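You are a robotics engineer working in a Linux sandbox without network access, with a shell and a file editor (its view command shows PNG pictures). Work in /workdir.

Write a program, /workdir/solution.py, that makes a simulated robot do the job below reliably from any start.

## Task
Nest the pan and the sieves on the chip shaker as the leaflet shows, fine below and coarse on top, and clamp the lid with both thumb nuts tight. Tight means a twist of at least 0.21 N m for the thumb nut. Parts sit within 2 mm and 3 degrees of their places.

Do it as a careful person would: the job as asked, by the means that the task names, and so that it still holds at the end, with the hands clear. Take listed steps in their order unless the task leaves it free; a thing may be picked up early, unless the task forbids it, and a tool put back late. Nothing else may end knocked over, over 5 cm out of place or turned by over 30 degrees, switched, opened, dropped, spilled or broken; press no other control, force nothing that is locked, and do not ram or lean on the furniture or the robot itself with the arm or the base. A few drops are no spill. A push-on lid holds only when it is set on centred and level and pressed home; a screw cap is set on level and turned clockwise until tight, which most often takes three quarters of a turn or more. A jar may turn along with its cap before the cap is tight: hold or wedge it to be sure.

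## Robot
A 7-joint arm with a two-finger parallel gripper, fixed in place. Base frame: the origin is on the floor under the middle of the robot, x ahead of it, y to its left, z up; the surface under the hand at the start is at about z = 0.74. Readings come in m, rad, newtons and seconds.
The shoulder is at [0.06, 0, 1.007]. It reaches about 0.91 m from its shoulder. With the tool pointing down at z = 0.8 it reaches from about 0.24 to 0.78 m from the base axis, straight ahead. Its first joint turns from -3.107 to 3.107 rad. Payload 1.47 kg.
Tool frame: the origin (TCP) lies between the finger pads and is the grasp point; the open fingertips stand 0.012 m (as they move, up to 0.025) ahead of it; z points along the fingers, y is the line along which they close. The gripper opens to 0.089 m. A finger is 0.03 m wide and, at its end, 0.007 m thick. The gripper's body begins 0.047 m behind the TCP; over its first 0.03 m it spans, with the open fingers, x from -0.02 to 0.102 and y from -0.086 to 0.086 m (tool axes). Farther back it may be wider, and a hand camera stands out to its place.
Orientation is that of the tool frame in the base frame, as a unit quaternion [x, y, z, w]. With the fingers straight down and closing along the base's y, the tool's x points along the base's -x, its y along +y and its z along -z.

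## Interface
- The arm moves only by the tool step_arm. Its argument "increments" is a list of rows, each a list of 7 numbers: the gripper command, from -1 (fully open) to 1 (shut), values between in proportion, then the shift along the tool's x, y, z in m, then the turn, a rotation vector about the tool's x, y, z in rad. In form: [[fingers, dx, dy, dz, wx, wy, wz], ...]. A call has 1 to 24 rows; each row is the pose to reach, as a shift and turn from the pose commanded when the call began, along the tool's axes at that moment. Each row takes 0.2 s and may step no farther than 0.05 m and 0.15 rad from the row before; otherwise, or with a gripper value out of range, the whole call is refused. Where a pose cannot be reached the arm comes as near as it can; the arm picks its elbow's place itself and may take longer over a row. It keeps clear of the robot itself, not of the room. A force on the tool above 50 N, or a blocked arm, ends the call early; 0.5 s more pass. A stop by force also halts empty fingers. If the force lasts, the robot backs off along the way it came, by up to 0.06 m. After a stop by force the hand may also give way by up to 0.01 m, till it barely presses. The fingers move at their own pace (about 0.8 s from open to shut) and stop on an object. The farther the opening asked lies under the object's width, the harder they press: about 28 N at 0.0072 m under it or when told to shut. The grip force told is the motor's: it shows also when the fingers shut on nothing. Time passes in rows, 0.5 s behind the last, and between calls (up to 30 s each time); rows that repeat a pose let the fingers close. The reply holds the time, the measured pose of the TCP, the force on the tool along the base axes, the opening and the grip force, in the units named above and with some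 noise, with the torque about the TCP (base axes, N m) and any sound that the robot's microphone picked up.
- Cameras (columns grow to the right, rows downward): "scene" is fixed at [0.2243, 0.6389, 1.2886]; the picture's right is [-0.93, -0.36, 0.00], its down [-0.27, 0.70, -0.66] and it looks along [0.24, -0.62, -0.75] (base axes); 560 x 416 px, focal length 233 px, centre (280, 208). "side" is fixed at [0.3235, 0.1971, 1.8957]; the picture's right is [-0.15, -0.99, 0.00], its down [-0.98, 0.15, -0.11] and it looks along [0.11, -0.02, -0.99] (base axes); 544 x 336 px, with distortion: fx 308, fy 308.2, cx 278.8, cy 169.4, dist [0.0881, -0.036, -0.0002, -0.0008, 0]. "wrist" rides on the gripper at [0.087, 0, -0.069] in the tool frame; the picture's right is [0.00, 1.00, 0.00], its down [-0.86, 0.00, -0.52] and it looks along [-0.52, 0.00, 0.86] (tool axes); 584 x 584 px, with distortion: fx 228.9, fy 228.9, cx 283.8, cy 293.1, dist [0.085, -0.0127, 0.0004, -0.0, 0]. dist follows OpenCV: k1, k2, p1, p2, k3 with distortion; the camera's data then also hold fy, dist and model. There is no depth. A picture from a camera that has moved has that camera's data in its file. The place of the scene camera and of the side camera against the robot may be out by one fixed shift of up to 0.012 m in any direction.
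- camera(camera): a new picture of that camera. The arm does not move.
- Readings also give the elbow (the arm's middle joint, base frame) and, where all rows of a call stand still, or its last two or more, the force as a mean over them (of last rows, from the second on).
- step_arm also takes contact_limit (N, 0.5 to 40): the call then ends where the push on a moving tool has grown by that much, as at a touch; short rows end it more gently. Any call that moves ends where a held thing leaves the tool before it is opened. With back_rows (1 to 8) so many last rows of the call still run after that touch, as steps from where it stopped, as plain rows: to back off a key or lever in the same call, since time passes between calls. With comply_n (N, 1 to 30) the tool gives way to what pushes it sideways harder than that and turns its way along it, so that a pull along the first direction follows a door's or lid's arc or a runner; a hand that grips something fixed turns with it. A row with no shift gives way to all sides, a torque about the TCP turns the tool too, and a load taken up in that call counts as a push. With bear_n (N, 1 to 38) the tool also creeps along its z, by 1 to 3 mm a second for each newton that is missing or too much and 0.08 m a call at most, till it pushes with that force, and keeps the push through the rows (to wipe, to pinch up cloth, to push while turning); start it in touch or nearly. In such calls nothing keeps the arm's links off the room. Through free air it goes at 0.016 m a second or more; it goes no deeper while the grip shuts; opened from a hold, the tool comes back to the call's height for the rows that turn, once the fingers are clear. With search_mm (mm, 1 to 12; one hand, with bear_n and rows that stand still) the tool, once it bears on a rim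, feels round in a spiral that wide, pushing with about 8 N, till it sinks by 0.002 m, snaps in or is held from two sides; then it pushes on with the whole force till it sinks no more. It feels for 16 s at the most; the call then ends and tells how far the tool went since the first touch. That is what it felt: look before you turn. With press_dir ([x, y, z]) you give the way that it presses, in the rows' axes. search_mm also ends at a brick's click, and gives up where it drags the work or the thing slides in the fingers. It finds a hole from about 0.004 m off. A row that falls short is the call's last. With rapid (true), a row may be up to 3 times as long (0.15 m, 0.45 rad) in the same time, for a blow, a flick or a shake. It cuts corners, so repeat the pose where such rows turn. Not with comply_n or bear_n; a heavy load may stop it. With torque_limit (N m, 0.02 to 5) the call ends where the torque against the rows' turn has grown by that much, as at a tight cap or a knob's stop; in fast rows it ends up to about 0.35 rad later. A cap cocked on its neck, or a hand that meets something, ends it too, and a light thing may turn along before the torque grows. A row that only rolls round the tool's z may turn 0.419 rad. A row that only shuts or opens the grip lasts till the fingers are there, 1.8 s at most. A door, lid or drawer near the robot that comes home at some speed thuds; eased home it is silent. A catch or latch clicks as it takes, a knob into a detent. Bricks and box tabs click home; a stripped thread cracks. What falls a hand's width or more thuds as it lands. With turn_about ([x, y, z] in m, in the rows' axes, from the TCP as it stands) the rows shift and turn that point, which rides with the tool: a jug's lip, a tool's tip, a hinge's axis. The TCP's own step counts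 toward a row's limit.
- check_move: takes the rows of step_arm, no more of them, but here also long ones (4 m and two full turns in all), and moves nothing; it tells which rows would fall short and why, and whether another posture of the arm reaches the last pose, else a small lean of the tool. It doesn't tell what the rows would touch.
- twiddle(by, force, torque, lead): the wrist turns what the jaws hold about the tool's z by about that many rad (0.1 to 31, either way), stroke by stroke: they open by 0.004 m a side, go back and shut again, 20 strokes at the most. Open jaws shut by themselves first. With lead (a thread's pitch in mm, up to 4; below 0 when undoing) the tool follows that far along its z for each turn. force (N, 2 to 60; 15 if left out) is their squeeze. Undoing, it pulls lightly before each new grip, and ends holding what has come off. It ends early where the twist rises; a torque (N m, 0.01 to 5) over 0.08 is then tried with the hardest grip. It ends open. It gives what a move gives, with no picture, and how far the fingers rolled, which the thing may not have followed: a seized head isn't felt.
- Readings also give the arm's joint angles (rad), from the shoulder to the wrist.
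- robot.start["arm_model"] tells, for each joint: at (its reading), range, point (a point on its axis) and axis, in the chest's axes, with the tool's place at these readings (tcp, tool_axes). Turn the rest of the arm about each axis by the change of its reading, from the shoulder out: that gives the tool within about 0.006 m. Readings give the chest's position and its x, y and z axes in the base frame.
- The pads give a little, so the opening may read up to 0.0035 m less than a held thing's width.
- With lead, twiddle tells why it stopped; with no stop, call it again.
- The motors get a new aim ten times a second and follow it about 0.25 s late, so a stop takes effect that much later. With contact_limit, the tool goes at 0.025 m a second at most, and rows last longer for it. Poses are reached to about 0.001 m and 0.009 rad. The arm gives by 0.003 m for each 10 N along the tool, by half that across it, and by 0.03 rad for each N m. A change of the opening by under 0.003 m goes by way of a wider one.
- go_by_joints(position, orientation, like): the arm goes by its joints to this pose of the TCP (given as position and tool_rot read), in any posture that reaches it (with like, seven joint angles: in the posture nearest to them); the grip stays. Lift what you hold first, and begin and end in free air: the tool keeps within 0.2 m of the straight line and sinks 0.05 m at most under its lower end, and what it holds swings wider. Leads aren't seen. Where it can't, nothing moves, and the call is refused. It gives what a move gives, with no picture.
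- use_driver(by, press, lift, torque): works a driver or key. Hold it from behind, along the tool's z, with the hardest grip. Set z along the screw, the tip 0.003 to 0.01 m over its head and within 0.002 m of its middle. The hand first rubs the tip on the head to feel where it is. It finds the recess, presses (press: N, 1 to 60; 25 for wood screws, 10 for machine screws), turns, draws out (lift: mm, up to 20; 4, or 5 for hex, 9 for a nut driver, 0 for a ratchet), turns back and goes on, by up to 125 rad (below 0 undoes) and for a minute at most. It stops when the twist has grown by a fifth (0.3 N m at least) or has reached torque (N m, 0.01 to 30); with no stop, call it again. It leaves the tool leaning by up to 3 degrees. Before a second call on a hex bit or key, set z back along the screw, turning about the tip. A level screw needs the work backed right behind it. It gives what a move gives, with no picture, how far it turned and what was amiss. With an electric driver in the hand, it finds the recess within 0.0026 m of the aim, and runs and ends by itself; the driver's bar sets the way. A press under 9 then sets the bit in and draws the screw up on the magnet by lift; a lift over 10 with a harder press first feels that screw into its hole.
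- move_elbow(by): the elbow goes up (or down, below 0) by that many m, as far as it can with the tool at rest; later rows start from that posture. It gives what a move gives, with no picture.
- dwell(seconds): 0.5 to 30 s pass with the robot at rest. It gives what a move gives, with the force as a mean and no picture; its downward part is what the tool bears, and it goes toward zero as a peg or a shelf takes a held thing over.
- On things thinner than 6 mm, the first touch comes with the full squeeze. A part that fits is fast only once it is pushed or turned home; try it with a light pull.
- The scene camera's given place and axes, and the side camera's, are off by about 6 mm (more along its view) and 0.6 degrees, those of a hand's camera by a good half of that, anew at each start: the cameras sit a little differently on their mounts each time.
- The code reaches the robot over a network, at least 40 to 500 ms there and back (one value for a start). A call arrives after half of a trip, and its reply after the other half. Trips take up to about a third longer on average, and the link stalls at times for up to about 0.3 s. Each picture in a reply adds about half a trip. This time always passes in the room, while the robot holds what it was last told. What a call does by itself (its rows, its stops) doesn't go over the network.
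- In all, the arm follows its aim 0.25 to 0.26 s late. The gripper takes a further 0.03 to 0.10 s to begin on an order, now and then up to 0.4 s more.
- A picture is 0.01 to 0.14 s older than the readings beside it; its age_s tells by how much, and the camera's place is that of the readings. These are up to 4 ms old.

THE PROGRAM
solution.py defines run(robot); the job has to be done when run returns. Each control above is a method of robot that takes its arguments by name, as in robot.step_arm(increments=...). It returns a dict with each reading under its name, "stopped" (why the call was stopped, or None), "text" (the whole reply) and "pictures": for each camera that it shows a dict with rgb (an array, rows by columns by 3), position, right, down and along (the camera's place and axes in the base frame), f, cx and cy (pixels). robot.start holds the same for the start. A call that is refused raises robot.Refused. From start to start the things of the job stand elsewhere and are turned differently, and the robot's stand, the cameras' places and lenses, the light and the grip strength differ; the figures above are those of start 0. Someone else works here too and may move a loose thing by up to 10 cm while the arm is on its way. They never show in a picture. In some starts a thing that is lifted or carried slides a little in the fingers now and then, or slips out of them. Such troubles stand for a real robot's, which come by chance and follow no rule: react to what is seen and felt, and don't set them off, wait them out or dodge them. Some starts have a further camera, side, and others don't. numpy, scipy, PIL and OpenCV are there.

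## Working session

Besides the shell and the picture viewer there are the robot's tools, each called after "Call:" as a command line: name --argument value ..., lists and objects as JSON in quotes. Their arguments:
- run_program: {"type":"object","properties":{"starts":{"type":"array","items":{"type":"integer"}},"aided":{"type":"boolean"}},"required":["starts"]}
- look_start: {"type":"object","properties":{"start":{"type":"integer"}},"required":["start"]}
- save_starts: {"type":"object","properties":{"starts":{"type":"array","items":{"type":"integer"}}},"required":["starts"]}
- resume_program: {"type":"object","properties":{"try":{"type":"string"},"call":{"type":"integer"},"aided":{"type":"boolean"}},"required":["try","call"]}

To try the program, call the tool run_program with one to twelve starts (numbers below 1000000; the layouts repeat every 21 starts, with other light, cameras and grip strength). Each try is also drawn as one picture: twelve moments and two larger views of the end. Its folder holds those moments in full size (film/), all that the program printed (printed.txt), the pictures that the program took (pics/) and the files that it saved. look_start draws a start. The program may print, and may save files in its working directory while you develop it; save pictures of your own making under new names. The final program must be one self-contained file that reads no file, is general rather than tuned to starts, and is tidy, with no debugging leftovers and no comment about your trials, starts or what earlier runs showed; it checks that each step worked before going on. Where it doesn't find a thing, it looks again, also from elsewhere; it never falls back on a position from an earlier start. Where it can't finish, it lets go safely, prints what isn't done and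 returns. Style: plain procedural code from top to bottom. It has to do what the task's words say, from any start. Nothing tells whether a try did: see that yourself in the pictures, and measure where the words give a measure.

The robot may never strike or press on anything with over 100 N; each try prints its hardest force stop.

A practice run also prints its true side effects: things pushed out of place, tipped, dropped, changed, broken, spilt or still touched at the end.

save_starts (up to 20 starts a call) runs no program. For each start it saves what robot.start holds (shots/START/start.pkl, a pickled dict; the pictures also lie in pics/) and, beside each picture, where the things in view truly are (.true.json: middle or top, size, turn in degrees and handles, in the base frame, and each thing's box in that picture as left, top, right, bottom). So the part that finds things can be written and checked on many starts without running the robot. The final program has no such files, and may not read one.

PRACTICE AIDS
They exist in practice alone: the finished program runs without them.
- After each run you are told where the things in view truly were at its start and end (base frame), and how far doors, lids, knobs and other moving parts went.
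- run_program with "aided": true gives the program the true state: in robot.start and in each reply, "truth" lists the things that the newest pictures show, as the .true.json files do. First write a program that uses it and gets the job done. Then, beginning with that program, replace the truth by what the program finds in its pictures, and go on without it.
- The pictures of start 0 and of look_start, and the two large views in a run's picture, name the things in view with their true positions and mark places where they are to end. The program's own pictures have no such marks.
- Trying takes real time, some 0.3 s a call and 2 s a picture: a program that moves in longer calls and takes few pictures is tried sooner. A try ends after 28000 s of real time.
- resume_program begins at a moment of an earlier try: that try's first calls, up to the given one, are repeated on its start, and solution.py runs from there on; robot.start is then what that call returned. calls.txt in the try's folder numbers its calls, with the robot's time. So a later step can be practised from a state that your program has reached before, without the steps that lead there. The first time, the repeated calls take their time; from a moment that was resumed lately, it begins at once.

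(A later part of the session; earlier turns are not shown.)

```bash
cd /workdir; cat > t2.py <<'E'
import pickle, json, numpy as np, cv2
for cam,name,cols,sc in (('scene','m_scene',4,0.9),('wrist','m_wrist',4,0.8),('side','m_side',4,0.9)):
  for part in range(2):
    ims=[]
    for i in range(part*12,part*12+12):
        s=pickle.load(open(f'shots/{i}/start.pkl','rb'))
        im=s['pictures'][cam]['rgb'].copy() if cam in s['pictures'] else np.zeros((336,544,3),np.uint8)
        im=cv2.resize(im,None,fx=sc,fy=sc,interpolation=cv2.INTER_AREA)
        cv2.putText(im,str(i),(5,20),0,0.7,(255,255,0),2)
        ims.append(im)
    rows=[np.hstack(ims[k:k+cols]) for k in range(0,12,cols)]
    cv2.imwrite(f'/tmp/{name}{part}.png',np.vstack(rows)[...,::-1])
for i in range(40):
    s=pickle.load(open(f'shots/{i}/start.pkl','rb'))
    print(i,s['position'],list(s['pictures']), s['arm_model']['point'][0], s['chest position'], np.round(s['pictures']['scene']['position'],2), np.round(s['pictures']['wrist']['position']-s['position'],4), s['pictures']['wrist']['f'],s['pictures']['wrist']['cx'],s['pictures']['wrist']['dist'])
E
python3 t2.py
```

```text
0 [0.4326, 0.0059, 1.0134] ['scene', 'wrist', 'side'] [0.06, 0.0, 0.0] [0.0001, -0.0, 1.0069] [0.22 0.64 1.29] [-0.0888 -0.0016  0.069 ] 228.9 283.8 [ 0.085  -0.0127  0.0004 -0.      0.    ]
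1 [0.1634, 0.483, 1.0494] ['scene', 'wrist', 'side'] [0.06, 0.0, 0.0] [-0.0001, 0.0001, 1.0067] [0.4  0.64 1.45] [-0.0886 -0.0001  0.0694] 228.9 283.8 [ 0.085  -0.0127  0.0004 -0.      0.    ]
2 [0.2875, -0.425, 1.0488] ['scene', 'wrist', 'side'] [0.06, 0.0, 0.0] [0.0001, -0.0, 1.0069] [ 0.4  -0.64  1.29] [-0.0876 -0.0018  0.069 ] 228.9 283.8 [ 0.085  -0.0127  0.0004 -0.      0.    ]
3 [0.4048, -0.3403, 1.0447] ['scene', 'wrist', 'side'] [0.06, 0.0, 0.0] [0.0, -0.0, 1.0071] [ 0.06 -0.64  1.29] [-0.0853 -0.001   0.0694] 228.9 283.8 [ 0.085  -0.0127  0.0004 -0.      0.    ]
4 [0.434, -0.311, 1.0176] ['scene', 'wrist', 'side'] [0.06, 0.0, 0.0] [0.0001, -0.0, 1.007] [ 0.06 -0.65  1.29] [-0.0843  0.0012  0.0673] 228.9 283.8 [ 0.085  -0.0127  0.0004 -0.      0.    ]
5 [0.4487, -0.1128, 1.1084] ['scene', 'wrist', 'side'] [0.06, 0.0, 0.0] [-0.0001, -0.0003, 1.0071] [0.23 0.64 1.29] [-0.0878  0.0018  0.0691] 228.9 283.8 [ 0.085  -0.0127  0.0004 -0.      0.    ]
6 [0.3058, -0.281, 1.054] ['scene', 'wrist', 'side'] [0.06, 0.0, 0.0] [-0.0001, -0.0, 1.007] [0.41 0.49 1.45] [-0.0869  0.0018  0.0693] 228.9 283.8 [ 0.085  -0.0127  0.0004 -0.      0.    ]
7 [0.4459, -0.0736, 1.0293] ['scene', 'wrist', 'side'] [0.06, 0.0, 0.0] [0.0002, -0.0, 1.0072] [ 0.22 -0.49  1.45] [-0.0861  0.002   0.0692] 228.9 283.8 [ 0.085  -0.0127  0.0004 -0.      0.    ]
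8 [0.4398, -0.3028, 1.0134] ['scene', 'wrist', 'side'] [0.06, 0.0, 0.0] [-0.0001, -0.0001, 1.0071] [0.4  0.49 1.45] [-0.0845  0.0009  0.0678] 228.9 283.8 [ 0.085  -0.0127  0.0004 -0.      0.    ]
9 [0.3833, 0.0803, 1.0842] ['scene', 'wrist', 'side'] [0.06, 0.0, 0.0] [-0.0001, 0.0001, 1.007] [ 0.22 -0.49  1.29] [-0.0882 -0.0013  0.0689] 228.9 283.8 [ 0.085  -0.0127  0.0004 -0.      0.    ]
10 [0.3808, 0.2629, 1.1045] ['scene', 'wrist', 'side'] [0.06, 0.0, 0.0] [0.0, -0.0001, 1.0069] [ 0.23 -0.49  1.45] [-0.0856  0.0023  0.069 ] 228.9 283.8 [ 0.085  -0.0127  0.0004 -0.      0.    ]
11 [0.4491, 0.1118, 1.0103] ['scene', 'wrist', 'side'] [0.06, 0.0, 0.0] [0.0, -0.0, 1.007] [ 0.06 -0.64  1.45] [-0.0844  0.0002  0.0692] 228.9 283.8 [ 0.085  -0.0127  0.0004 -0.      0.    ]
12 [0.4688, 0.2556, 1.0239] ['scene', 'wrist', 'side'] [0.06, 0.0, 0.0] [-0.0, -0.0002, 1.0071] [ 0.23 -0.49  1.45] [-0.0883  0.      0.0692] 228.9 283.8 [ 0.085  -0.0127  0.0004 -0.      0.    ]
13 [0.3928, 0.2382, 1.085] ['scene', 'wrist', 'side'] [0.06, 0.0, 0.0] [0.0, 0.0, 1.0069] [ 0.22 -0.64  1.45] [-0.0881  0.0013  0.0692] 228.9 283.8 [ 0.085  -0.0127  0.0004 -0.      0.    ]
14 [0.4089, 0.2738, 1.0847] ['scene', 'wrist', 'side'] [0.06, 0.0, 0.0] [-0.0001, 0.0001, 1.0071] [ 0.41 -0.49  1.45] [-0.0874 -0.0015  0.0692] 228.9 283.8 [ 0.085  -0.0127  0.0004 -0.      0.    ]
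15 [0.471, -0.2351, 1.0345] ['scene', 'wrist', 'side'] [0.06, 0.0, 0.0] [0.0, 0.0002, 1.0069] [0.06 0.49 1.45] [-0.0864  0.0024  0.069 ] 228.9 283.8 [ 0.085  -0.0127  0.0004 -0.      0.    ]
16 [0.4512, 0.2858, 1.0097] ['scene', 'wrist', 'side'] [0.06, 0.0, 0.0] [-0.0, -0.0, 1.0071] [ 0.06 -0.64  1.29] [-0.0889  0.0003  0.0693] 228.9 283.8 [ 0.085  -0.0127  0.0004 -0.      0.    ]
17 [0.3989, 0.2927, 1.0597] ['scene', 'wrist', 'side'] [0.06, 0.0, 0.0] [0.0001, 0.0001, 1.0068] [0.4  0.64 1.29] [-0.0855  0.0014  0.0695] 228.9 283.8 [ 0.085  -0.0127  0.0004 -0.      0.    ]
18 [0.3774, -0.3173, 1.023] ['scene', 'wrist', 'side'] [0.06, 0.0, 0.0] [-0.0001, -0.0, 1.007] [0.4  0.49 1.29] [-0.0883 -0.0012  0.0695] 228.9 283.8 [ 0.085  -0.0127  0.0004 -0.      0.    ]
19 [0.3843, 0.2579, 1.0934] ['scene', 'wrist', 'side'] [0.06, 0.0, 0.0] [0.0001, 0.0001, 1.0069] [ 0.4  -0.49  1.45] [-0.0865 -0.0017  0.0693] 228.9 283.8 [ 0.085  -0.0127  0.0004 -0.      0.    ]
20 [0.2368, 0.3141, 1.0658] ['scene', 'wrist', 'side'] [0.06, 0.0, 0.0] [0.0, -0.0002, 1.0071] [0.4  0.64 1.29] [-0.0874  0.0016  0.0695] 228.9 283.8 [ 0.085  -0.0127  0.0004 -0.      0.    ]
21 [0.3513, -0.1135, 1.1061] ['scene', 'wrist', 'side'] [0.06, 0.0, 0.0] [-0.0002, -0.0, 1.007] [ 0.4  -0.49  1.29] [-0.0866 -0.0024  0.069 ] 228.9 283.8 [ 0.085  -0.0127  0.0004 -0.      0.    ]
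22 [0.5339, 0.0025, 1.039] ['scene', 'wrist', 'side'] [0.06, 0.0, 0.0] [0.0001, -0.0002, 1.007] [0.4  0.64 1.29] [-0.0864  0.002   0.069 ] 228.9 283.8 [ 0.085  -0.0127  0.0004 -0.      0.    ]
23 [0.4161, -0.2449, 1.0884] ['scene', 'wrist', 'side'] [0.06, 0.0, 0.0] [-0.0001, 0.0001, 1.0071] [ 0.06 -0.5   1.45] [-0.0881 -0.0009  0.0693] 228.9 283.8 [ 0.085  -0.0127  0.0004 -0.      0.    ]
24 [0.3804, -0.2637, 1.1078] ['scene', 'wrist', 'side'] [0.06, 0.0, 0.0] [0.0, 0.0001, 1.0069] [0.06 0.64 1.3 ] [-0.0891  0.0006  0.0694] 228.9 283.8 [ 0.085  -0.0127  0.0004 -0.      0.    ]
25 [0.2449, -0.3619, 1.0552] ['scene', 'wrist', 'side'] [0.06, 0.0, 0.0] [0.0001, 0.0003, 1.007] [ 0.22 -0.64  1.29] [-0.0861  0.0018  0.0693] 228.9 283.8 [ 0.085  -0.0127  0.0004 -0.      0.    ]
26 [0.3785, 0.1003, 1.0669] ['scene', 'wrist', 'side'] [0.06, 0.0, 0.0] [0.0001, -0.0, 1.007] [ 0.05 -0.64  1.45] [-0.0883  0.0013  0.0692] 228.9 283.8 [ 0.085  -0.0127  0.0004 -0.      0.    ]
27 [0.4473, -0.1173, 1.0908] ['scene', 'wrist', 'side'] [0.06, 0.0, 0.0] [0.0001, -0.0, 1.0071] [ 0.23 -0.49  1.29] [-0.0869  0.0011  0.0691] 228.9 283.8 [ 0.085  -0.0127  0.0004 -0.      0.    ]
28 [0.2893, -0.4401, 0.9985] ['scene', 'wrist', 'side'] [0.06, 0.0, 0.0] [0.0002, -0.0, 1.0071] [ 0.4  -0.64  1.29] [-0.0843  0.      0.0697] 228.9 283.8 [ 0.085  -0.0127  0.0004 -0.      0.    ]
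29 [0.389, -0.0466, 1.0518] ['scene', 'wrist', 'side'] [0.06, 0.0, 0.0] [-0.0001, 0.0, 1.007] [ 0.23 -0.64  1.29] [-0.0852 -0.0015  0.0694] 228.9 283.8 [ 0.085  -0.0127  0.0004 -0.      0.    ]
30 [0.3905, 0.2483, 1.0635] ['scene', 'wrist', 'side'] [0.06, 0.0, 0.0] [0.0, 0.0001, 1.007] [ 0.23 -0.64  1.45] [-0.0855 -0.0017  0.0691] 228.9 283.8 [ 0.085  -0.0127  0.0004 -0.      0.    ]
31 [0.4486, -0.1414, 1.0905] ['scene', 'wrist', 'side'] [0.06, 0.0, 0.0] [0.0, -0.0002, 1.007] [0.22 0.49 1.45] [-0.088  -0.0009  0.0689] 228.9 283.8 [ 0.085  -0.0127  0.0004 -0.      0.    ]
32 [0.3781, 0.1022, 1.0802] ['scene', 'wrist', 'side'] [0.06, 0.0, 0.0] [-0.0002, -0.0, 1.0071] [ 0.23 -0.5   1.45] [-0.0859 -0.0018  0.0693] 228.9 283.8 [ 0.085  -0.0127  0.0004 -0.      0.    ]
33 [0.4651, 0.2623, 1.0] ['scene', 'wrist', 'side'] [0.06, 0.0, 0.0] [0.0001, 0.0001, 1.0073] [ 0.23 -0.49  1.45] [-0.0853  0.0016  0.0693] 228.9 283.8 [ 0.085  -0.0127  0.0004 -0.      0.    ]
34 [0.2565, 0.4239, 1.0171] ['scene', 'wrist', 'side'] [0.06, 0.0, 0.0] [-0.0002, 0.0001, 1.0071] [0.4  0.64 1.29] [-0.0849  0.0001  0.0693] 228.9 283.8 [ 0.085  -0.0127  0.0004 -0.      0.    ]
35 [0.3873, -0.2032, 1.0885] ['scene', 'wrist', 'side'] [0.06, 0.0, 0.0] [0.0002, 0.0, 1.007] [0.06 0.64 1.45] [-0.0881 -0.0009  0.0691] 228.9 283.8 [ 0.085  -0.0127  0.0004 -0.      0.    ]
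36 [0.3882, 0.0542, 1.0811] ['scene', 'wrist', 'side'] [0.06, 0.0, 0.0] [-0.0001, -0.0001, 1.0069] [0.06 0.49 1.29] [-0.087  -0.0026  0.0691] 228.9 283.8 [ 0.085  -0.0127  0.0004 -0.      0.    ]
37 [0.3722, -0.2784, 1.0743] ['scene', 'wrist', 'side'] [0.06, 0.0, 0.0] [0.0, 0.0001, 1.0069] [0.06 0.49 1.45] [-0.0873  0.0014  0.0689] 228.9 283.8 [ 0.085  -0.0127  0.0004 -0.      0.    ]
38 [0.4379, 0.2798, 1.0557] ['scene', 'wrist', 'side'] [0.06, 0.0, 0.0] [-0.0001, 0.0, 1.0071] [ 0.41 -0.49  1.29] [-0.0881 -0.0004  0.0693] 228.9 283.8 [ 0.085  -0.0127  0.0004 -0.      0.    ]
39 [0.421, 0.1248, 1.0181] ['scene', 'wrist', 'side'] [0.06, 0.0, 0.0] [-0.0002, 0.0001, 1.0069] [ 0.23 -0.64  1.29] [-0.0889  0.0004  0.0695] 228.9 283.8 [ 0.085  -0.0127  0.0004 -0.      0.    ]
```

View /tmp/m_scene0.png

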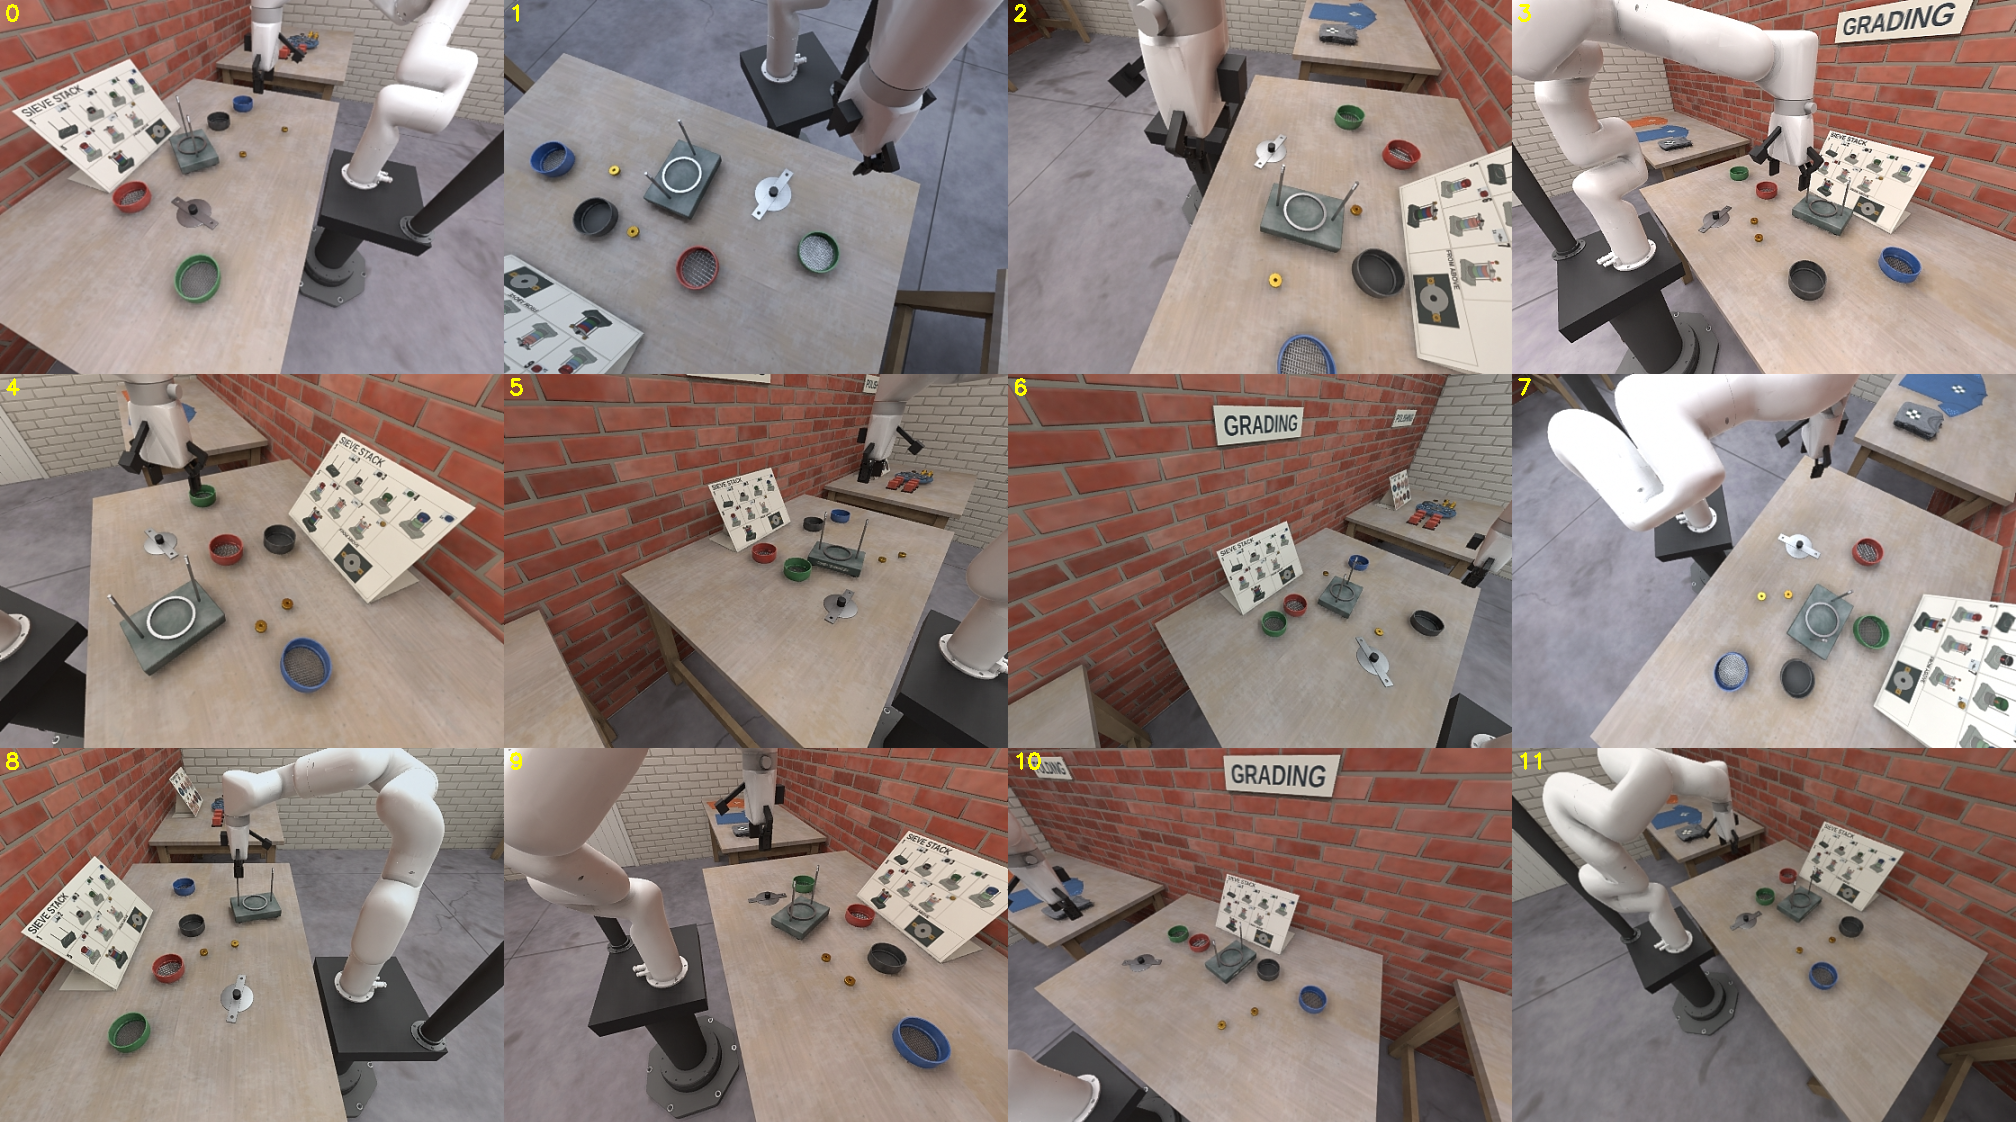

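View /tmp/m_wrist0.png

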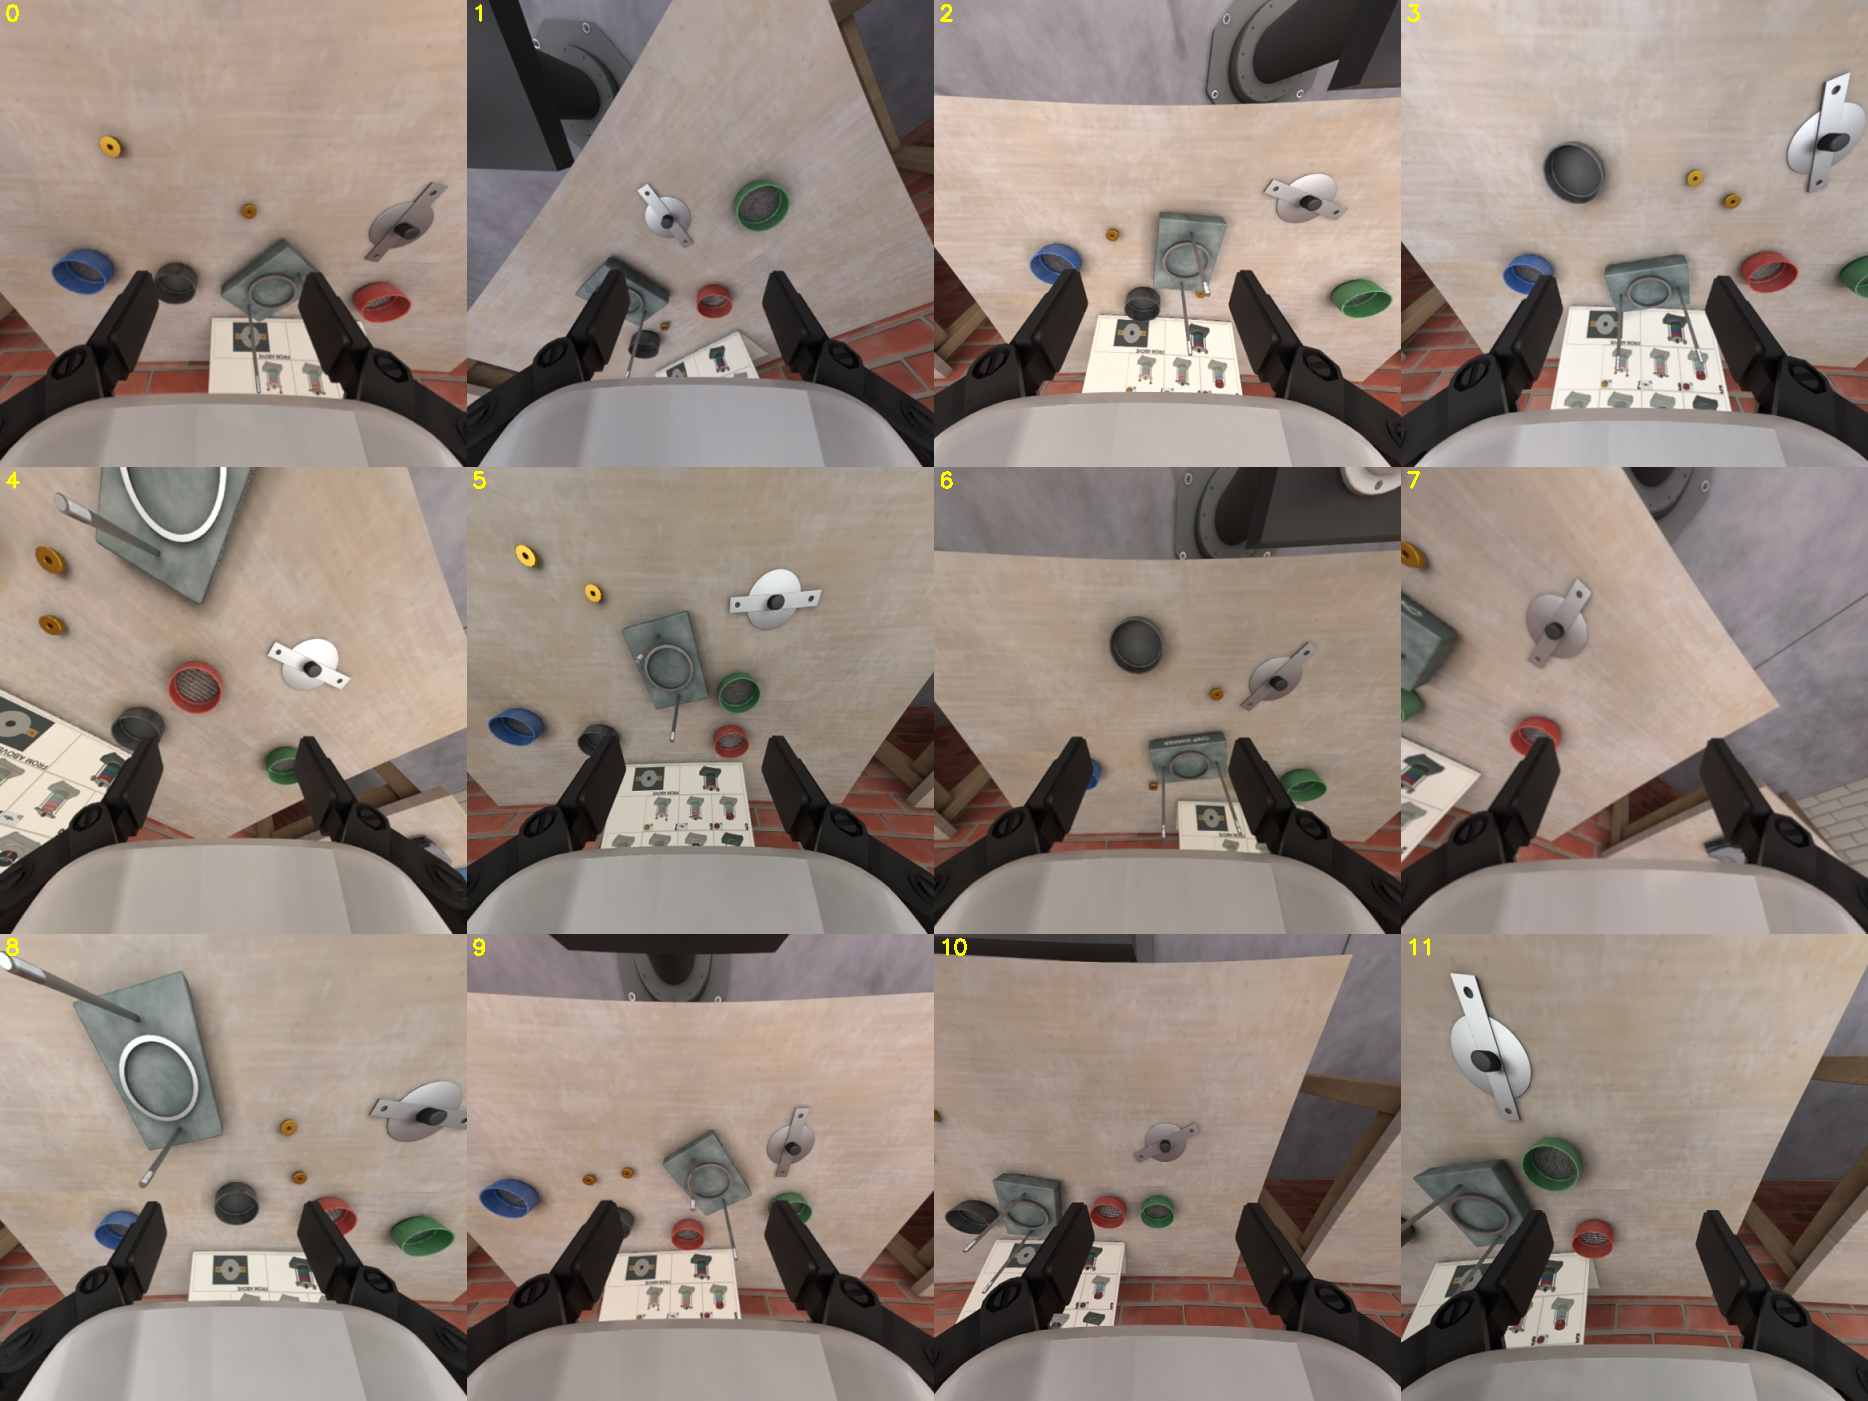

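```bash
cd /workdir; cat > t3.py <<'E'
import pickle, json, numpy as np
for i in range(40):
    t=json.load(open(f'shots/{i}/pics/000_scene.true.json'))
    s=pickle.load(open(f'shots/{i}/start.pkl','rb'))
    print(i, ' '.join(f"{o['name'].split()[0][:4]}({o['centre'][0]:.2f},{o['centre'][1]:.2f}|{np.hypot(o['centre'][0]-0.06,o['centre'][1]):.2f})" for o in t['things']), t['things'][0]['yaw'], np.round(s['pictures']['wrist']['along'],3), s['joint angles'])
E
python3 t3.py
```

```text
0 chip(0.67,0.11|0.62) catc(0.68,-0.12|0.63) fine(0.41,0.52|0.63) medi(0.64,-0.31|0.66) coar(0.73,0.38|0.77) clam(0.53,0.35|0.59) thum(0.49,0.05|0.44) thum(0.39,-0.18|0.37) 137.0 [ 0.517 -0.001 -0.856] [1.384, -0.859, -0.995, 2.21, -0.689, 1.511, -2.498]
1 chip(0.48,0.29|0.51) catc(0.74,0.32|0.75) fine(0.22,0.62|0.64) medi(0.83,0.09|0.77) coar(0.52,0.54|0.71) clam(0.26,0.42|0.47) thum(0.67,0.19|0.64) thum(0.66,0.39|0.71) 46.0 [ 0.517  0.001 -0.856] [1.333, 0.049, 0.028, 1.747, -0.002, 1.346, -1.78]
2 chip(0.47,-0.37|0.55) catc(0.65,-0.48|0.76) fine(0.60,0.09|0.55) medi(0.50,-0.68|0.81) coar(0.76,-0.07|0.71) clam(0.34,-0.13|0.31) thum(0.62,-0.31|0.64) thum(0.42,-0.54|0.65) 175.0 [ 0.518 -0.    -0.856] [-1.059, 0.009, -0.019, 1.796, 0.0, 1.337, 2.061]
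3 chip(0.68,-0.29|0.68) catc(0.40,-0.44|0.55) fine(0.64,0.22|0.62) medi(0.64,-0.59|0.83) coar(0.63,-0.01|0.57) clam(0.35,-0.01|0.29) thum(0.41,-0.22|0.41) thum(0.45,-0.14|0.42) 101.0 [ 0.517 -0.001 -0.856] [-1.103, 0.017, 0.326, 1.798, -0.007, 1.326, 2.367]
4 chip(0.24,-0.37|0.41) catc(0.61,-0.51|0.75) fine(0.74,-0.16|0.70) medi(0.27,-0.68|0.71) coar(0.51,-0.37|0.58) clam(0.47,-0.15|0.44) thum(0.40,-0.60|0.69) thum(0.32,-0.56|0.62) 152.0 [ 0.518 -0.001 -0.856] [-0.63, 0.028, -0.065, 1.862, 0.002, 1.251, 2.445]
5 chip(0.51,-0.17|0.48) catc(0.75,-0.39|0.79) fine(0.58,0.00|0.52) medi(0.69,-0.59|0.86) coar(0.75,-0.00|0.69) clam(0.38,0.05|0.33) thum(0.37,-0.31|0.44) thum(0.32,-0.41|0.48) -166.0 [ 0.517  0.002 -0.856] [-0.737, -0.262, 0.382, 1.887, 0.098, 1.499, 2.768]
6 chip(0.62,-0.20|0.60) catc(0.31,-0.33|0.41) fine(0.73,0.14|0.68) medi(0.69,-0.52|0.81) coar(0.73,-0.00|0.67) clam(0.39,-0.03|0.33) thum(0.42,-0.15|0.40) thum(0.77,-0.31|0.77) -80.0 [ 0.517 -0.001 -0.856] [-0.859, -0.36, 0.005, 2.15, 0.002, 1.351, 2.288]
7 chip(0.41,-0.49|0.60) catc(0.29,-0.64|0.68) fine(0.56,-0.56|0.75) medi(0.10,-0.57|0.58) coar(0.67,-0.29|0.67) clam(0.42,-0.20|0.42) thum(0.33,-0.38|0.47) thum(0.24,-0.37|0.41) -137.0 [ 0.518 -0.002 -0.855] [1.281, -0.852, -1.042, 2.105, -0.707, 1.562, -2.698]
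8 chip(0.38,-0.40|0.52) catc(0.64,-0.28|0.65) fine(0.74,0.17|0.70) medi(0.73,-0.57|0.88) coar(0.68,-0.06|0.63) clam(0.45,0.04|0.39) thum(0.46,-0.19|0.45) thum(0.58,-0.15|0.54) 13.0 [ 0.518 -0.    -0.856] [-0.611, 0.028, -0.063, 1.874, 0.002, 1.239, 2.466]
9 chip(0.56,0.12|0.51) catc(0.73,-0.15|0.69) fine(0.68,0.35|0.71) medi(0.63,-0.39|0.69) coar(0.78,0.06|0.72) clam(0.49,0.31|0.53) thum(0.58,-0.19|0.55) thum(0.56,-0.09|0.51) -147.0 [ 0.517  0.002 -0.856] [1.168, -0.667, -0.639, 2.149, -0.379, 1.559, -2.498]
10 chip(0.68,-0.11|0.63) catc(0.71,-0.28|0.71) fine(0.70,0.25|0.69) medi(0.66,-0.50|0.78) coar(0.70,0.10|0.65) clam(0.48,0.27|0.50) thum(0.52,-0.32|0.56) thum(0.42,-0.24|0.43) -13.0 [ 0.518  0.    -0.856] [0.74, -0.209, -0.047, 1.869, -0.01, 1.482, -2.447]
11 chip(0.65,-0.19|0.61) catc(0.72,-0.45|0.80) fine(0.54,-0.03|0.48) medi(0.43,-0.53|0.64) coar(0.76,0.03|0.70) clam(0.37,-0.09|0.33) thum(0.45,-0.38|0.55) thum(0.60,-0.43|0.70) 9.0 [ 0.518 -0.    -0.855] [1.018, -0.312, -0.656, 2.164, -0.201, 1.234, -2.69]
12 chip(0.55,-0.22|0.54) catc(0.80,-0.38|0.84) fine(0.68,0.27|0.67) medi(0.50,-0.41|0.60) coar(0.73,0.06|0.67) clam(0.48,0.05|0.43) thum(0.70,-0.30|0.71) thum(0.58,-0.51|0.73) -170.0 [ 0.517  0.    -0.856] [0.508, 0.012, 0.052, 1.862, 0.0, 1.267, -2.581]
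13 chip(0.50,0.01|0.44) catc(0.73,0.07|0.67) fine(0.50,0.41|0.60) medi(0.40,-0.20|0.40) coar(0.72,0.38|0.76) clam(0.49,0.23|0.49) thum(0.65,-0.04|0.59) thum(0.58,-0.29|0.60) -161.0 [ 0.517  0.001 -0.856] [0.778, -0.236, -0.136, 1.948, -0.031, 1.428, -2.491]
14 chip(0.45,0.08|0.40) catc(0.67,-0.08|0.61) fine(0.72,0.38|0.77) medi(0.68,-0.27|0.67) coar(0.75,0.10|0.70) clam(0.50,0.33|0.54) thum(0.42,-0.14|0.38) thum(0.57,-0.12|0.52) 102.0 [ 0.516  0.001 -0.856] [0.667, -0.119, -0.002, 1.834, 0.0, 1.426, -2.477]
15 chip(0.66,-0.15|0.62) catc(0.67,-0.41|0.73) fine(0.65,0.22|0.63) medi(0.43,-0.34|0.51) coar(0.63,0.04|0.57) clam(0.44,0.11|0.40) thum(0.47,-0.10|0.42) thum(0.57,-0.28|0.58) 13.0 [ 0.518 -0.    -0.855] [-0.492, -0.019, -0.028, 1.869, 0.0, 1.292, 2.621]
16 chip(0.69,0.00|0.63) catc(0.44,0.01|0.38) fine(0.70,0.35|0.73) medi(0.46,-0.29|0.49) coar(0.62,0.20|0.60) clam(0.46,0.33|0.52) thum(0.49,-0.13|0.45) thum(0.65,-0.26|0.64) -46.0 [ 0.518 -0.    -0.855] [0.553, 0.024, 0.079, 1.888, -0.002, 1.229, -2.51]
17 chip(0.57,0.08|0.51) catc(0.40,0.11|0.36) fine(0.78,0.34|0.80) medi(0.64,-0.29|0.65) coar(0.73,0.11|0.68) clam(0.46,0.30|0.50) thum(0.70,-0.06|0.65) thum(0.49,-0.18|0.46) -86.0 [ 0.518  0.001 -0.855] [0.719, -0.108, -0.007, 1.894, 0.0, 1.356, -2.429]
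18 chip(0.47,-0.22|0.47) catc(0.66,-0.46|0.75) fine(0.59,0.14|0.55) medi(0.46,-0.60|0.72) coar(0.66,-0.01|0.60) clam(0.39,0.02|0.33) thum(0.66,-0.18|0.63) thum(0.62,-0.32|0.65) 6.0 [ 0.516  0.002 -0.856] [-0.782, -0.099, -0.002, 1.99, 0.0, 1.251, 2.356]
19 chip(0.49,-0.06|0.44) catc(0.77,-0.34|0.78) fine(0.69,0.12|0.64) medi(0.43,-0.47|0.60) coar(0.70,-0.10|0.65) clam(0.49,0.18|0.47) thum(0.54,-0.45|0.66) thum(0.56,-0.29|0.58) -168.0 [ 0.518  0.    -0.856] [0.73, -0.215, -0.051, 1.906, -0.01, 1.45, -2.461]
20 chip(0.57,0.04|0.51) catc(0.66,-0.21|0.64) fine(0.56,0.24|0.55) medi(0.42,-0.18|0.40) coar(0.67,0.38|0.72) clam(0.35,0.32|0.43) thum(0.74,0.11|0.69) thum(0.42,0.12|0.38) -13.0 [ 0.518  0.001 -0.856] [1.063, -0.401, -0.005, 2.15, -0.002, 1.393, -2.082]
21 chip(0.67,0.11|0.62) catc(0.68,-0.12|0.63) fine(0.41,0.52|0.63) medi(0.64,-0.31|0.66) coar(0.73,0.38|0.77) clam(0.53,0.35|0.59) thum(0.49,0.05|0.44) thum(0.39,-0.18|0.37) 137.0 [ 0.517  0.002 -0.856] [-1.627, -0.901, 0.712, 2.1, 0.552, 1.772, 2.128]
22 chip(0.48,0.29|0.51) catc(0.74,0.32|0.75) fine(0.22,0.62|0.64) medi(0.83,0.09|0.77) coar(0.52,0.54|0.71) clam(0.26,0.42|0.47) thum(0.67,0.19|0.64) thum(0.66,0.39|0.71) 46.0 [ 0.518  0.    -0.855] [-1.854, -0.932, 1.251, 1.785, 0.874, 1.691, 2.494]
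23 chip(0.47,-0.37|0.55) catc(0.65,-0.48|0.76) fine(0.60,0.09|0.55) medi(0.50,-0.68|0.81) coar(0.76,-0.07|0.71) clam(0.34,-0.13|0.31) thum(0.62,-0.31|0.64) thum(0.42,-0.54|0.65) 175.0 [ 0.517  0.    -0.856] [-0.649, -0.155, 0.042, 1.862, 0.007, 1.435, 2.531]
24 chip(0.68,-0.29|0.68) catc(0.40,-0.44|0.55) fine(0.64,0.22|0.62) medi(0.64,-0.59|0.83) coar(0.63,-0.01|0.57) clam(0.35,-0.01|0.29) thum(0.41,-0.22|0.41) thum(0.45,-0.14|0.42) 101.0 [ 0.518  0.002 -0.856] [-0.646, -0.206, -0.038, 1.857, -0.009, 1.492, 2.459]
25 chip(0.24,-0.37|0.41) catc(0.61,-0.51|0.75) fine(0.74,-0.16|0.70) medi(0.27,-0.68|0.71) coar(0.51,-0.37|0.58) clam(0.47,-0.15|0.44) thum(0.40,-0.60|0.69) thum(0.32,-0.56|0.62) 152.0 [ 0.516 -0.    -0.856] [-1.101, -0.248, 0.002, 2.046, 0.0, 1.342, 2.042]
26 chip(0.51,-0.17|0.48) catc(0.75,-0.39|0.79) fine(0.58,0.00|0.52) medi(0.69,-0.59|0.86) coar(0.75,-0.00|0.69) clam(0.38,0.05|0.33) thum(0.37,-0.31|0.44) thum(0.32,-0.41|0.48) -166.0 [ 0.517  0.001 -0.856] [1.201, -0.663, -0.641, 2.199, -0.377, 1.506, -2.447]
27 chip(0.62,-0.20|0.60) catc(0.31,-0.33|0.41) fine(0.73,0.14|0.68) medi(0.69,-0.52|0.81) coar(0.73,-0.00|0.67) clam(0.39,-0.03|0.33) thum(0.42,-0.15|0.40) thum(0.77,-0.31|0.77) -80.0 [ 0.518  0.    -0.855] [-0.752, -0.271, 0.389, 1.943, 0.103, 1.45, 2.752]
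28 chip(0.41,-0.49|0.60) catc(0.29,-0.64|0.68) fine(0.56,-0.56|0.75) medi(0.10,-0.57|0.58) coar(0.67,-0.29|0.67) clam(0.42,-0.20|0.42) thum(0.33,-0.38|0.47) thum(0.24,-0.37|0.41) -137.0 [ 0.517 -0.001 -0.856] [-1.065, 0.07, -0.026, 1.868, 0.002, 1.204, 2.051]
29 chip(0.38,-0.40|0.52) catc(0.64,-0.28|0.65) fine(0.74,0.17|0.70) medi(0.73,-0.57|0.88) coar(0.68,-0.06|0.63) clam(0.45,0.04|0.39) thum(0.46,-0.19|0.45) thum(0.58,-0.15|0.54) 13.0 [ 0.517  0.    -0.856] [1.127, -0.915, -0.822, 2.217, -0.62, 1.634, -2.639]
30 chip(0.56,0.12|0.51) catc(0.73,-0.15|0.69) fine(0.68,0.35|0.71) medi(0.63,-0.39|0.69) coar(0.78,0.06|0.72) clam(0.49,0.31|0.53) thum(0.58,-0.19|0.55) thum(0.56,-0.09|0.51) -147.0 [ 0.517 -0.001 -0.856] [0.761, -0.225, -0.103, 2.0, -0.023, 1.365, -2.477]
31 chip(0.68,-0.11|0.63) catc(0.71,-0.28|0.71) fine(0.70,0.25|0.69) medi(0.66,-0.50|0.78) coar(0.70,0.10|0.65) clam(0.48,0.27|0.50) thum(0.52,-0.32|0.56) thum(0.42,-0.24|0.43) -13.0 [ 0.516 -0.    -0.856] [-0.846, -0.243, 0.429, 1.916, 0.101, 1.447, 2.702]
32 chip(0.65,-0.19|0.61) catc(0.72,-0.45|0.80) fine(0.54,-0.03|0.48) medi(0.43,-0.53|0.64) coar(0.76,0.03|0.70) clam(0.37,-0.09|0.33) thum(0.45,-0.38|0.55) thum(0.60,-0.43|0.70) 9.0 [ 0.517  0.    -0.856] [1.197, -0.649, -0.623, 2.161, -0.361, 1.538, -2.452]
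33 chip(0.55,-0.22|0.54) catc(0.80,-0.38|0.84) fine(0.68,0.27|0.67) medi(0.50,-0.41|0.60) coar(0.73,0.06|0.67) clam(0.48,0.05|0.43) thum(0.70,-0.30|0.71) thum(0.58,-0.51|0.73) -170.0 [ 0.517 -0.001 -0.856] [0.417, 0.023, 0.161, 1.918, -0.005, 1.199, -2.564]
34 chip(0.50,0.01|0.44) catc(0.73,0.07|0.67) fine(0.50,0.41|0.60) medi(0.40,-0.20|0.40) coar(0.72,0.38|0.76) clam(0.49,0.23|0.49) thum(0.65,-0.04|0.59) thum(0.58,-0.29|0.60) -161.0 [ 0.519 -0.    -0.855] [1.117, -0.035, 0.019, 1.937, 0.0, 1.241, -2.007]
35 chip(0.45,0.08|0.40) catc(0.67,-0.08|0.61) fine(0.73,0.38|0.77) medi(0.68,-0.27|0.67) coar(0.75,0.10|0.70) clam(0.50,0.32|0.54) thum(0.42,-0.14|0.38) thum(0.57,-0.13|0.52) 102.0 [ 0.517 -0.002 -0.856] [-0.695, -0.316, 0.115, 2.012, 0.037, 1.443, 2.552]
36 chip(0.66,-0.15|0.62) catc(0.67,-0.41|0.73) fine(0.65,0.22|0.63) medi(0.43,-0.34|0.51) coar(0.63,0.04|0.57) clam(0.44,0.11|0.40) thum(0.47,-0.10|0.42) thum(0.57,-0.28|0.58) 13.0 [ 0.517  0.001 -0.856] [1.333, -0.806, -0.756, 2.142, -0.518, 1.639, -2.426]
37 chip(0.69,0.00|0.63) catc(0.44,0.01|0.38) fine(0.70,0.35|0.73) medi(0.46,-0.29|0.49) coar(0.62,0.20|0.60) clam(0.46,0.33|0.52) thum(0.49,-0.13|0.45) thum(0.65,-0.26|0.64) -46.0 [ 0.515 -0.    -0.857] [-0.473, -0.211, -0.227, 1.951, -0.047, 1.396, 2.456]
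38 chip(0.57,0.08|0.51) catc(0.40,0.11|0.36) fine(0.78,0.34|0.80) medi(0.64,-0.29|0.65) coar(0.73,0.11|0.68) clam(0.46,0.30|0.50) thum(0.70,-0.06|0.65) thum(0.49,-0.18|0.46) -86.0 [ 0.517 -0.002 -0.856] [0.634, -0.031, 0.003, 1.822, 0.0, 1.351, -2.505]
39 chip(0.47,-0.22|0.47) catc(0.66,-0.46|0.75) fine(0.59,0.14|0.55) medi(0.46,-0.60|0.72) coar(0.66,-0.01|0.60) clam(0.39,0.02|0.33) thum(0.66,-0.18|0.63) thum(0.62,-0.32|0.65) 6.0 [ 0.518  0.    -0.855] [1.585, -0.688, -0.97, 2.185, -0.559, 1.417, -2.307]
```

Call:
look_start --start 4

```text
t: 0.0
position: [0.434, -0.311, 1.0176]
tool_rot: [0.0, 1.0, 0.0, 0.0]
ft_force: [-0.9, -0.1, -0.3]
ft_torque: [0.05, 0.01, 0.01]
finger_gap: 0.089
gripper_force: 0.1
joint angles: [-0.63, 0.028, -0.065, 1.862, 0.002, 1.251, 2.445]
elbow: [0.1074, -0.0381, 1.2972]
chest position: [0.0001, -0.0, 1.007]
chest axes: [[1.0, -0.0002, 0.0], [0.0002, 1.0, 0.0], [0.0, 0.0, 1.0]]
pictures: runs/003_start4/pics/000_scene.png, runs/003_start4/pics/000_wrist.png, runs/003_start4/pics/000_side.png
```

```bash
cd /workdir; mkdir -p dev; cat > dev/lib.py <<'E'
import numpy as np, cv2, pickle, json, time
from scipy.spatial.transform import Rotation as Rot

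def pose(r):
    return np.array(r['position'],float), Rot.from_quat(r['tool_rot']).as_matrix()

def down(yaw, lean=0.0):
    """tool x points along yaw (camera side)"""
    x=np.array([np.cos(yaw),np.sin(yaw),0]); z=np.array([0,0,-1.]); y=np.cross(z,x)
    return np.column_stack([x,y,z])@Rot.from_rotvec([0,lean,0]).as_matrix()

class A: pass
S=A()
def init(robot):
    S.robot=robot; S.r=robot.start; S.g=-1.0; S.n=0; S.log=[]
def call(name,**k):
    r=getattr(S.robot,name)(**k)
    if 'position' in r: S.r=r
    return r
def goto(p,R,g=None,step=0.04,astep=0.12,hold=1,**kw):
    if g is not None: S.g=g
    while True:
        p0,R0=pose(S.r)
        d=R0.T@(np.array(p)-p0); w=Rot.from_matrix(R0.T@R).as_rotvec()
        n=max(1,int(np.ceil(max(np.linalg.norm(d)/step,np.linalg.norm(w)/astep))))
        m=min(n,24-hold)
        rows=[[S.g,*(d*k/n),*(w*k/n)] for k in range(1,m+1)]
        if m==n: rows+=[rows[-1]]*hold
        r=call('step_arm',increments=[[float(v) for v in q] for q in rows],**kw)
        if r['stopped'] or m==n: return r
def shot(name,cam='wrist'):
    r=call('camera',camera=cam)
    pickle.dump(r,open(f'{name}.pkl','wb'))
    return r
def T(name,k=0):
    return [t for t in S.truth if t['name']==name][k]
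E
cat > dev/ex1.py <<'E'
def run(robot):
    init(robot)
    print(robot.start.keys()); print(robot.start['truth'])
    S.truth=robot.start['truth']
    if isinstance(S.truth,dict): S.truth=S.truth['things']
    r=goto([0.6,0.1,1.08],down(np.pi,0))
    print(r.keys(), r['text'], r['pictures'].keys())
    r=goto([0.72,0.12,1.02],down(np.pi,-0.2)); print(r['text']); r=shot('leaf1'); print(r['text'])
    r=goto([0.76,0.2,0.98],down(np.pi,-0.2)); print(r['text']); shot('leaf2')
    r=goto([0.76,0.05,0.99],down(np.pi,-0.2)); print(r['text']); shot('leaf3')
    r=goto([0.6,0.1,1.05],down(np.pi,0))
    c=np.array(T('chip shaker')['centre'])
    r=goto([c[0],c[1],1.0],down(np.pi,0)); shot('sh1')
    for nm,k in (('catch pan',0),('medium sieve',0),('thumb nut',1),('thumb nut',0),('clamp lid',0),('fine sieve',0),('coarse sieve',0)):
        c=np.array(T(nm,k)['centre'])
        p,R=pose(S.r)
        goto([p[0],p[1],1.0],R)
        yaw=np.arctan2(c[1],c[0]-0.06)
        u=np.array([np.cos(yaw),np.sin(yaw),0])
        off=0.05 if nm=='coarse sieve' else 0
        goto([c[0]-u[0]*off,c[1]-u[1]*off,1.0],down(yaw+np.pi))
        r=goto([c[0]-u[0]*off,c[1]-u[1]*off,0.82 if nm!='thumb nut' else 0.78],down(yaw+np.pi)); print(nm,r['text'])
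        shot(nm.replace(' ','_')+str(k))
E
cat dev/lib.py dev/ex1.py > solution.py
```

```text
(no output)
```

Call:
run_program --starts '[0]' --aided true

```text
start 0: the program ran to its end; ended at 61 s after 38 calls; force stops 0; side effects: none; picture: runs/004_start0/film.png
truly, at the start (base frame, m): chip shaker middle [0.674, 0.108, 0.844], turned 137.0 degrees; catch pan middle [0.679, -0.118, 0.761], turned -83.0 degrees; fine sieve middle [0.409, 0.519, 0.761], turned 47.0 degrees; medium sieve middle [0.64, -0.309, 0.761], turned -22.0 degrees; coarse sieve middle [0.728, 0.378, 0.761], turned -45.0 degrees; clamp lid middle [0.53, 0.349, 0.755], turned -14.0 degrees; thumb nut middle [0.493, 0.047, 0.748], turned -170.0 degrees; thumb nut middle [0.385, -0.18, 0.748], turned -145.0 degrees
truly, at the end (base frame, m): chip shaker middle [0.674, 0.108, 0.844], turned 137.0 degrees; catch pan middle [0.679, -0.118, 0.761], turned -83.0 degrees; fine sieve middle [0.409, 0.519, 0.761], turned 47.0 degrees; medium sieve middle [0.64, -0.309, 0.761], turned -22.0 degrees; coarse sieve middle [0.728, 0.378, 0.761], turned -45.0 degrees; clamp lid middle [0.53, 0.349, 0.755], turned -14.0 degrees; thumb nut middle [0.493, 0.047, 0.748], turned -170.0 degrees; thumb nut middle [0.385, -0.18, 0.748], turned -145.0 degrees
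: [0.3838, -0.1794, 0.7799]
tool_rot: [0.252, 0.968, 0.0, -0.004]
ft_force: [0.4, -0.9, 0.3]
ft_torque: [-0.04, -0.01, -0.01]
finger_gap: 0.0889
gripper_force: 0.1
joint angles: [1.091, -1.415, -1.543, 2.477, -1.447, 1.471, -2.211]
elbow: [-0.0283, -0.2822, 1.0529]
joints allow a turn about the tool's z of: [5.934, -0.698]
chest position: [-0.0, -0.0, 1.0069]
chest axes: [[1.0, 0.0, 0.0001], [0.0, 1.0, 0.0], [-0.0001, 0.0, 1.0]]
thumb nut t: 42.7
position: [0.4915, 0.0468, 0.7794]
tool_rot: [-0.053, 0.999, -0.002, -0.001]
ft_force: [-0.4, -0.3, -0.5]
ft_torque: [-0.04, 0.01, -0.02]
finger_gap: 0.0889
gripper_force: 0.1
joint angles: [1.892, -1.189, -1.66, 2.265, -1.323, 1.267, -2.29]
elbow: [0.1983, -0.2423, 1.1122]
joints allow a turn about the tool's z of: [5.934, -0.698]
chest position: [0.0001, -0.0, 1.0069]
chest axes: [[1.0, 0.0, 0.0], [0.0, 1.0, 0.0], [0.0, 0.0, 1.0]]
clamp lid t: 50.6
position: [0.5299, 0.3489, 0.8201]
tool_rot: [-0.312, 0.95, 0.0, 0.0]
ft_force: [-0.9, 0.3, 0.6]
ft_torque: [0.02, -0.01, 0.03]
finger_gap: 0.0889
gripper_force: 0.0
joint angles: [2.861, -1.15, -1.798, 1.641, -1.155, 1.335, -2.515]
elbow: [0.3404, -0.0241, 1.118]
joints allow a turn about the tool's z of: [5.76, -0.524]
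chest position: [0.0001, -0.0, 1.0069]
chest axes: [[1.0, 0.0, 0.0], [0.0, 1.0, 0.0], [0.0, 0.0, 1.0]]
fine sieve t: 55.8
position: [0.4851, 0.4133, 0.9935]
tool_rot: [-0.374, 0.928, 0.001, 0.0]
ft_force: [0.2, 0.3, -0.8]
ft_torque: [0.0, 0.0, 0.01]
finger_gap: 0.0889
gripper_force: 0.1
joint angles: [3.065, -1.018, -1.571, 1.349, -1.028, 1.684, -2.604]
elbow: [0.3126, 0.0309, 1.163]
out of reach, approached as far as the arm can: row 1 (row 1: joint 1 at its end (1 is at the shoulder); short by 0.03 m and 0.035 rad)
joints allow a turn about the tool's z of: [5.585, -0.349]
chest position: [0.0001, -0.0, 1.0069]
chest axes: [[1.0, 0.0, 0.0], [0.0, 1.0, 0.0], [0.0, 0.0, 1.0]]
coarse sieve t: 60.1
position: [0.543, 0.3937, 0.9563]
tool_rot: [-0.336, 0.942, 0.005, 0.004]
ft_force: [0.0, 0.4, 0.7]
ft_torque: [0.01, -0.01, 0.01]
finger_gap: 0.0889
gripper_force: 0.1
joint angles: [3.06, -1.161, -1.548, 1.265, -1.182, 1.698, -2.613]
elbow: [0.3302, 0.0319, 1.1249]
out of reach, approached as far as the arm can: row 2 (row 2: joint 1 at its end (1 is at the shoulder); short by 0.009 m and 0.0 rad)
joints allow a turn about the tool's z of: [5.585, -0.349]
chest position: [0.0001, -0.0, 1.0069]
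chest axes: [[1.0, 0.0, 0.0], [0.0, 1.0, 0.0], [0.0, 0.0, 1.0]]
```

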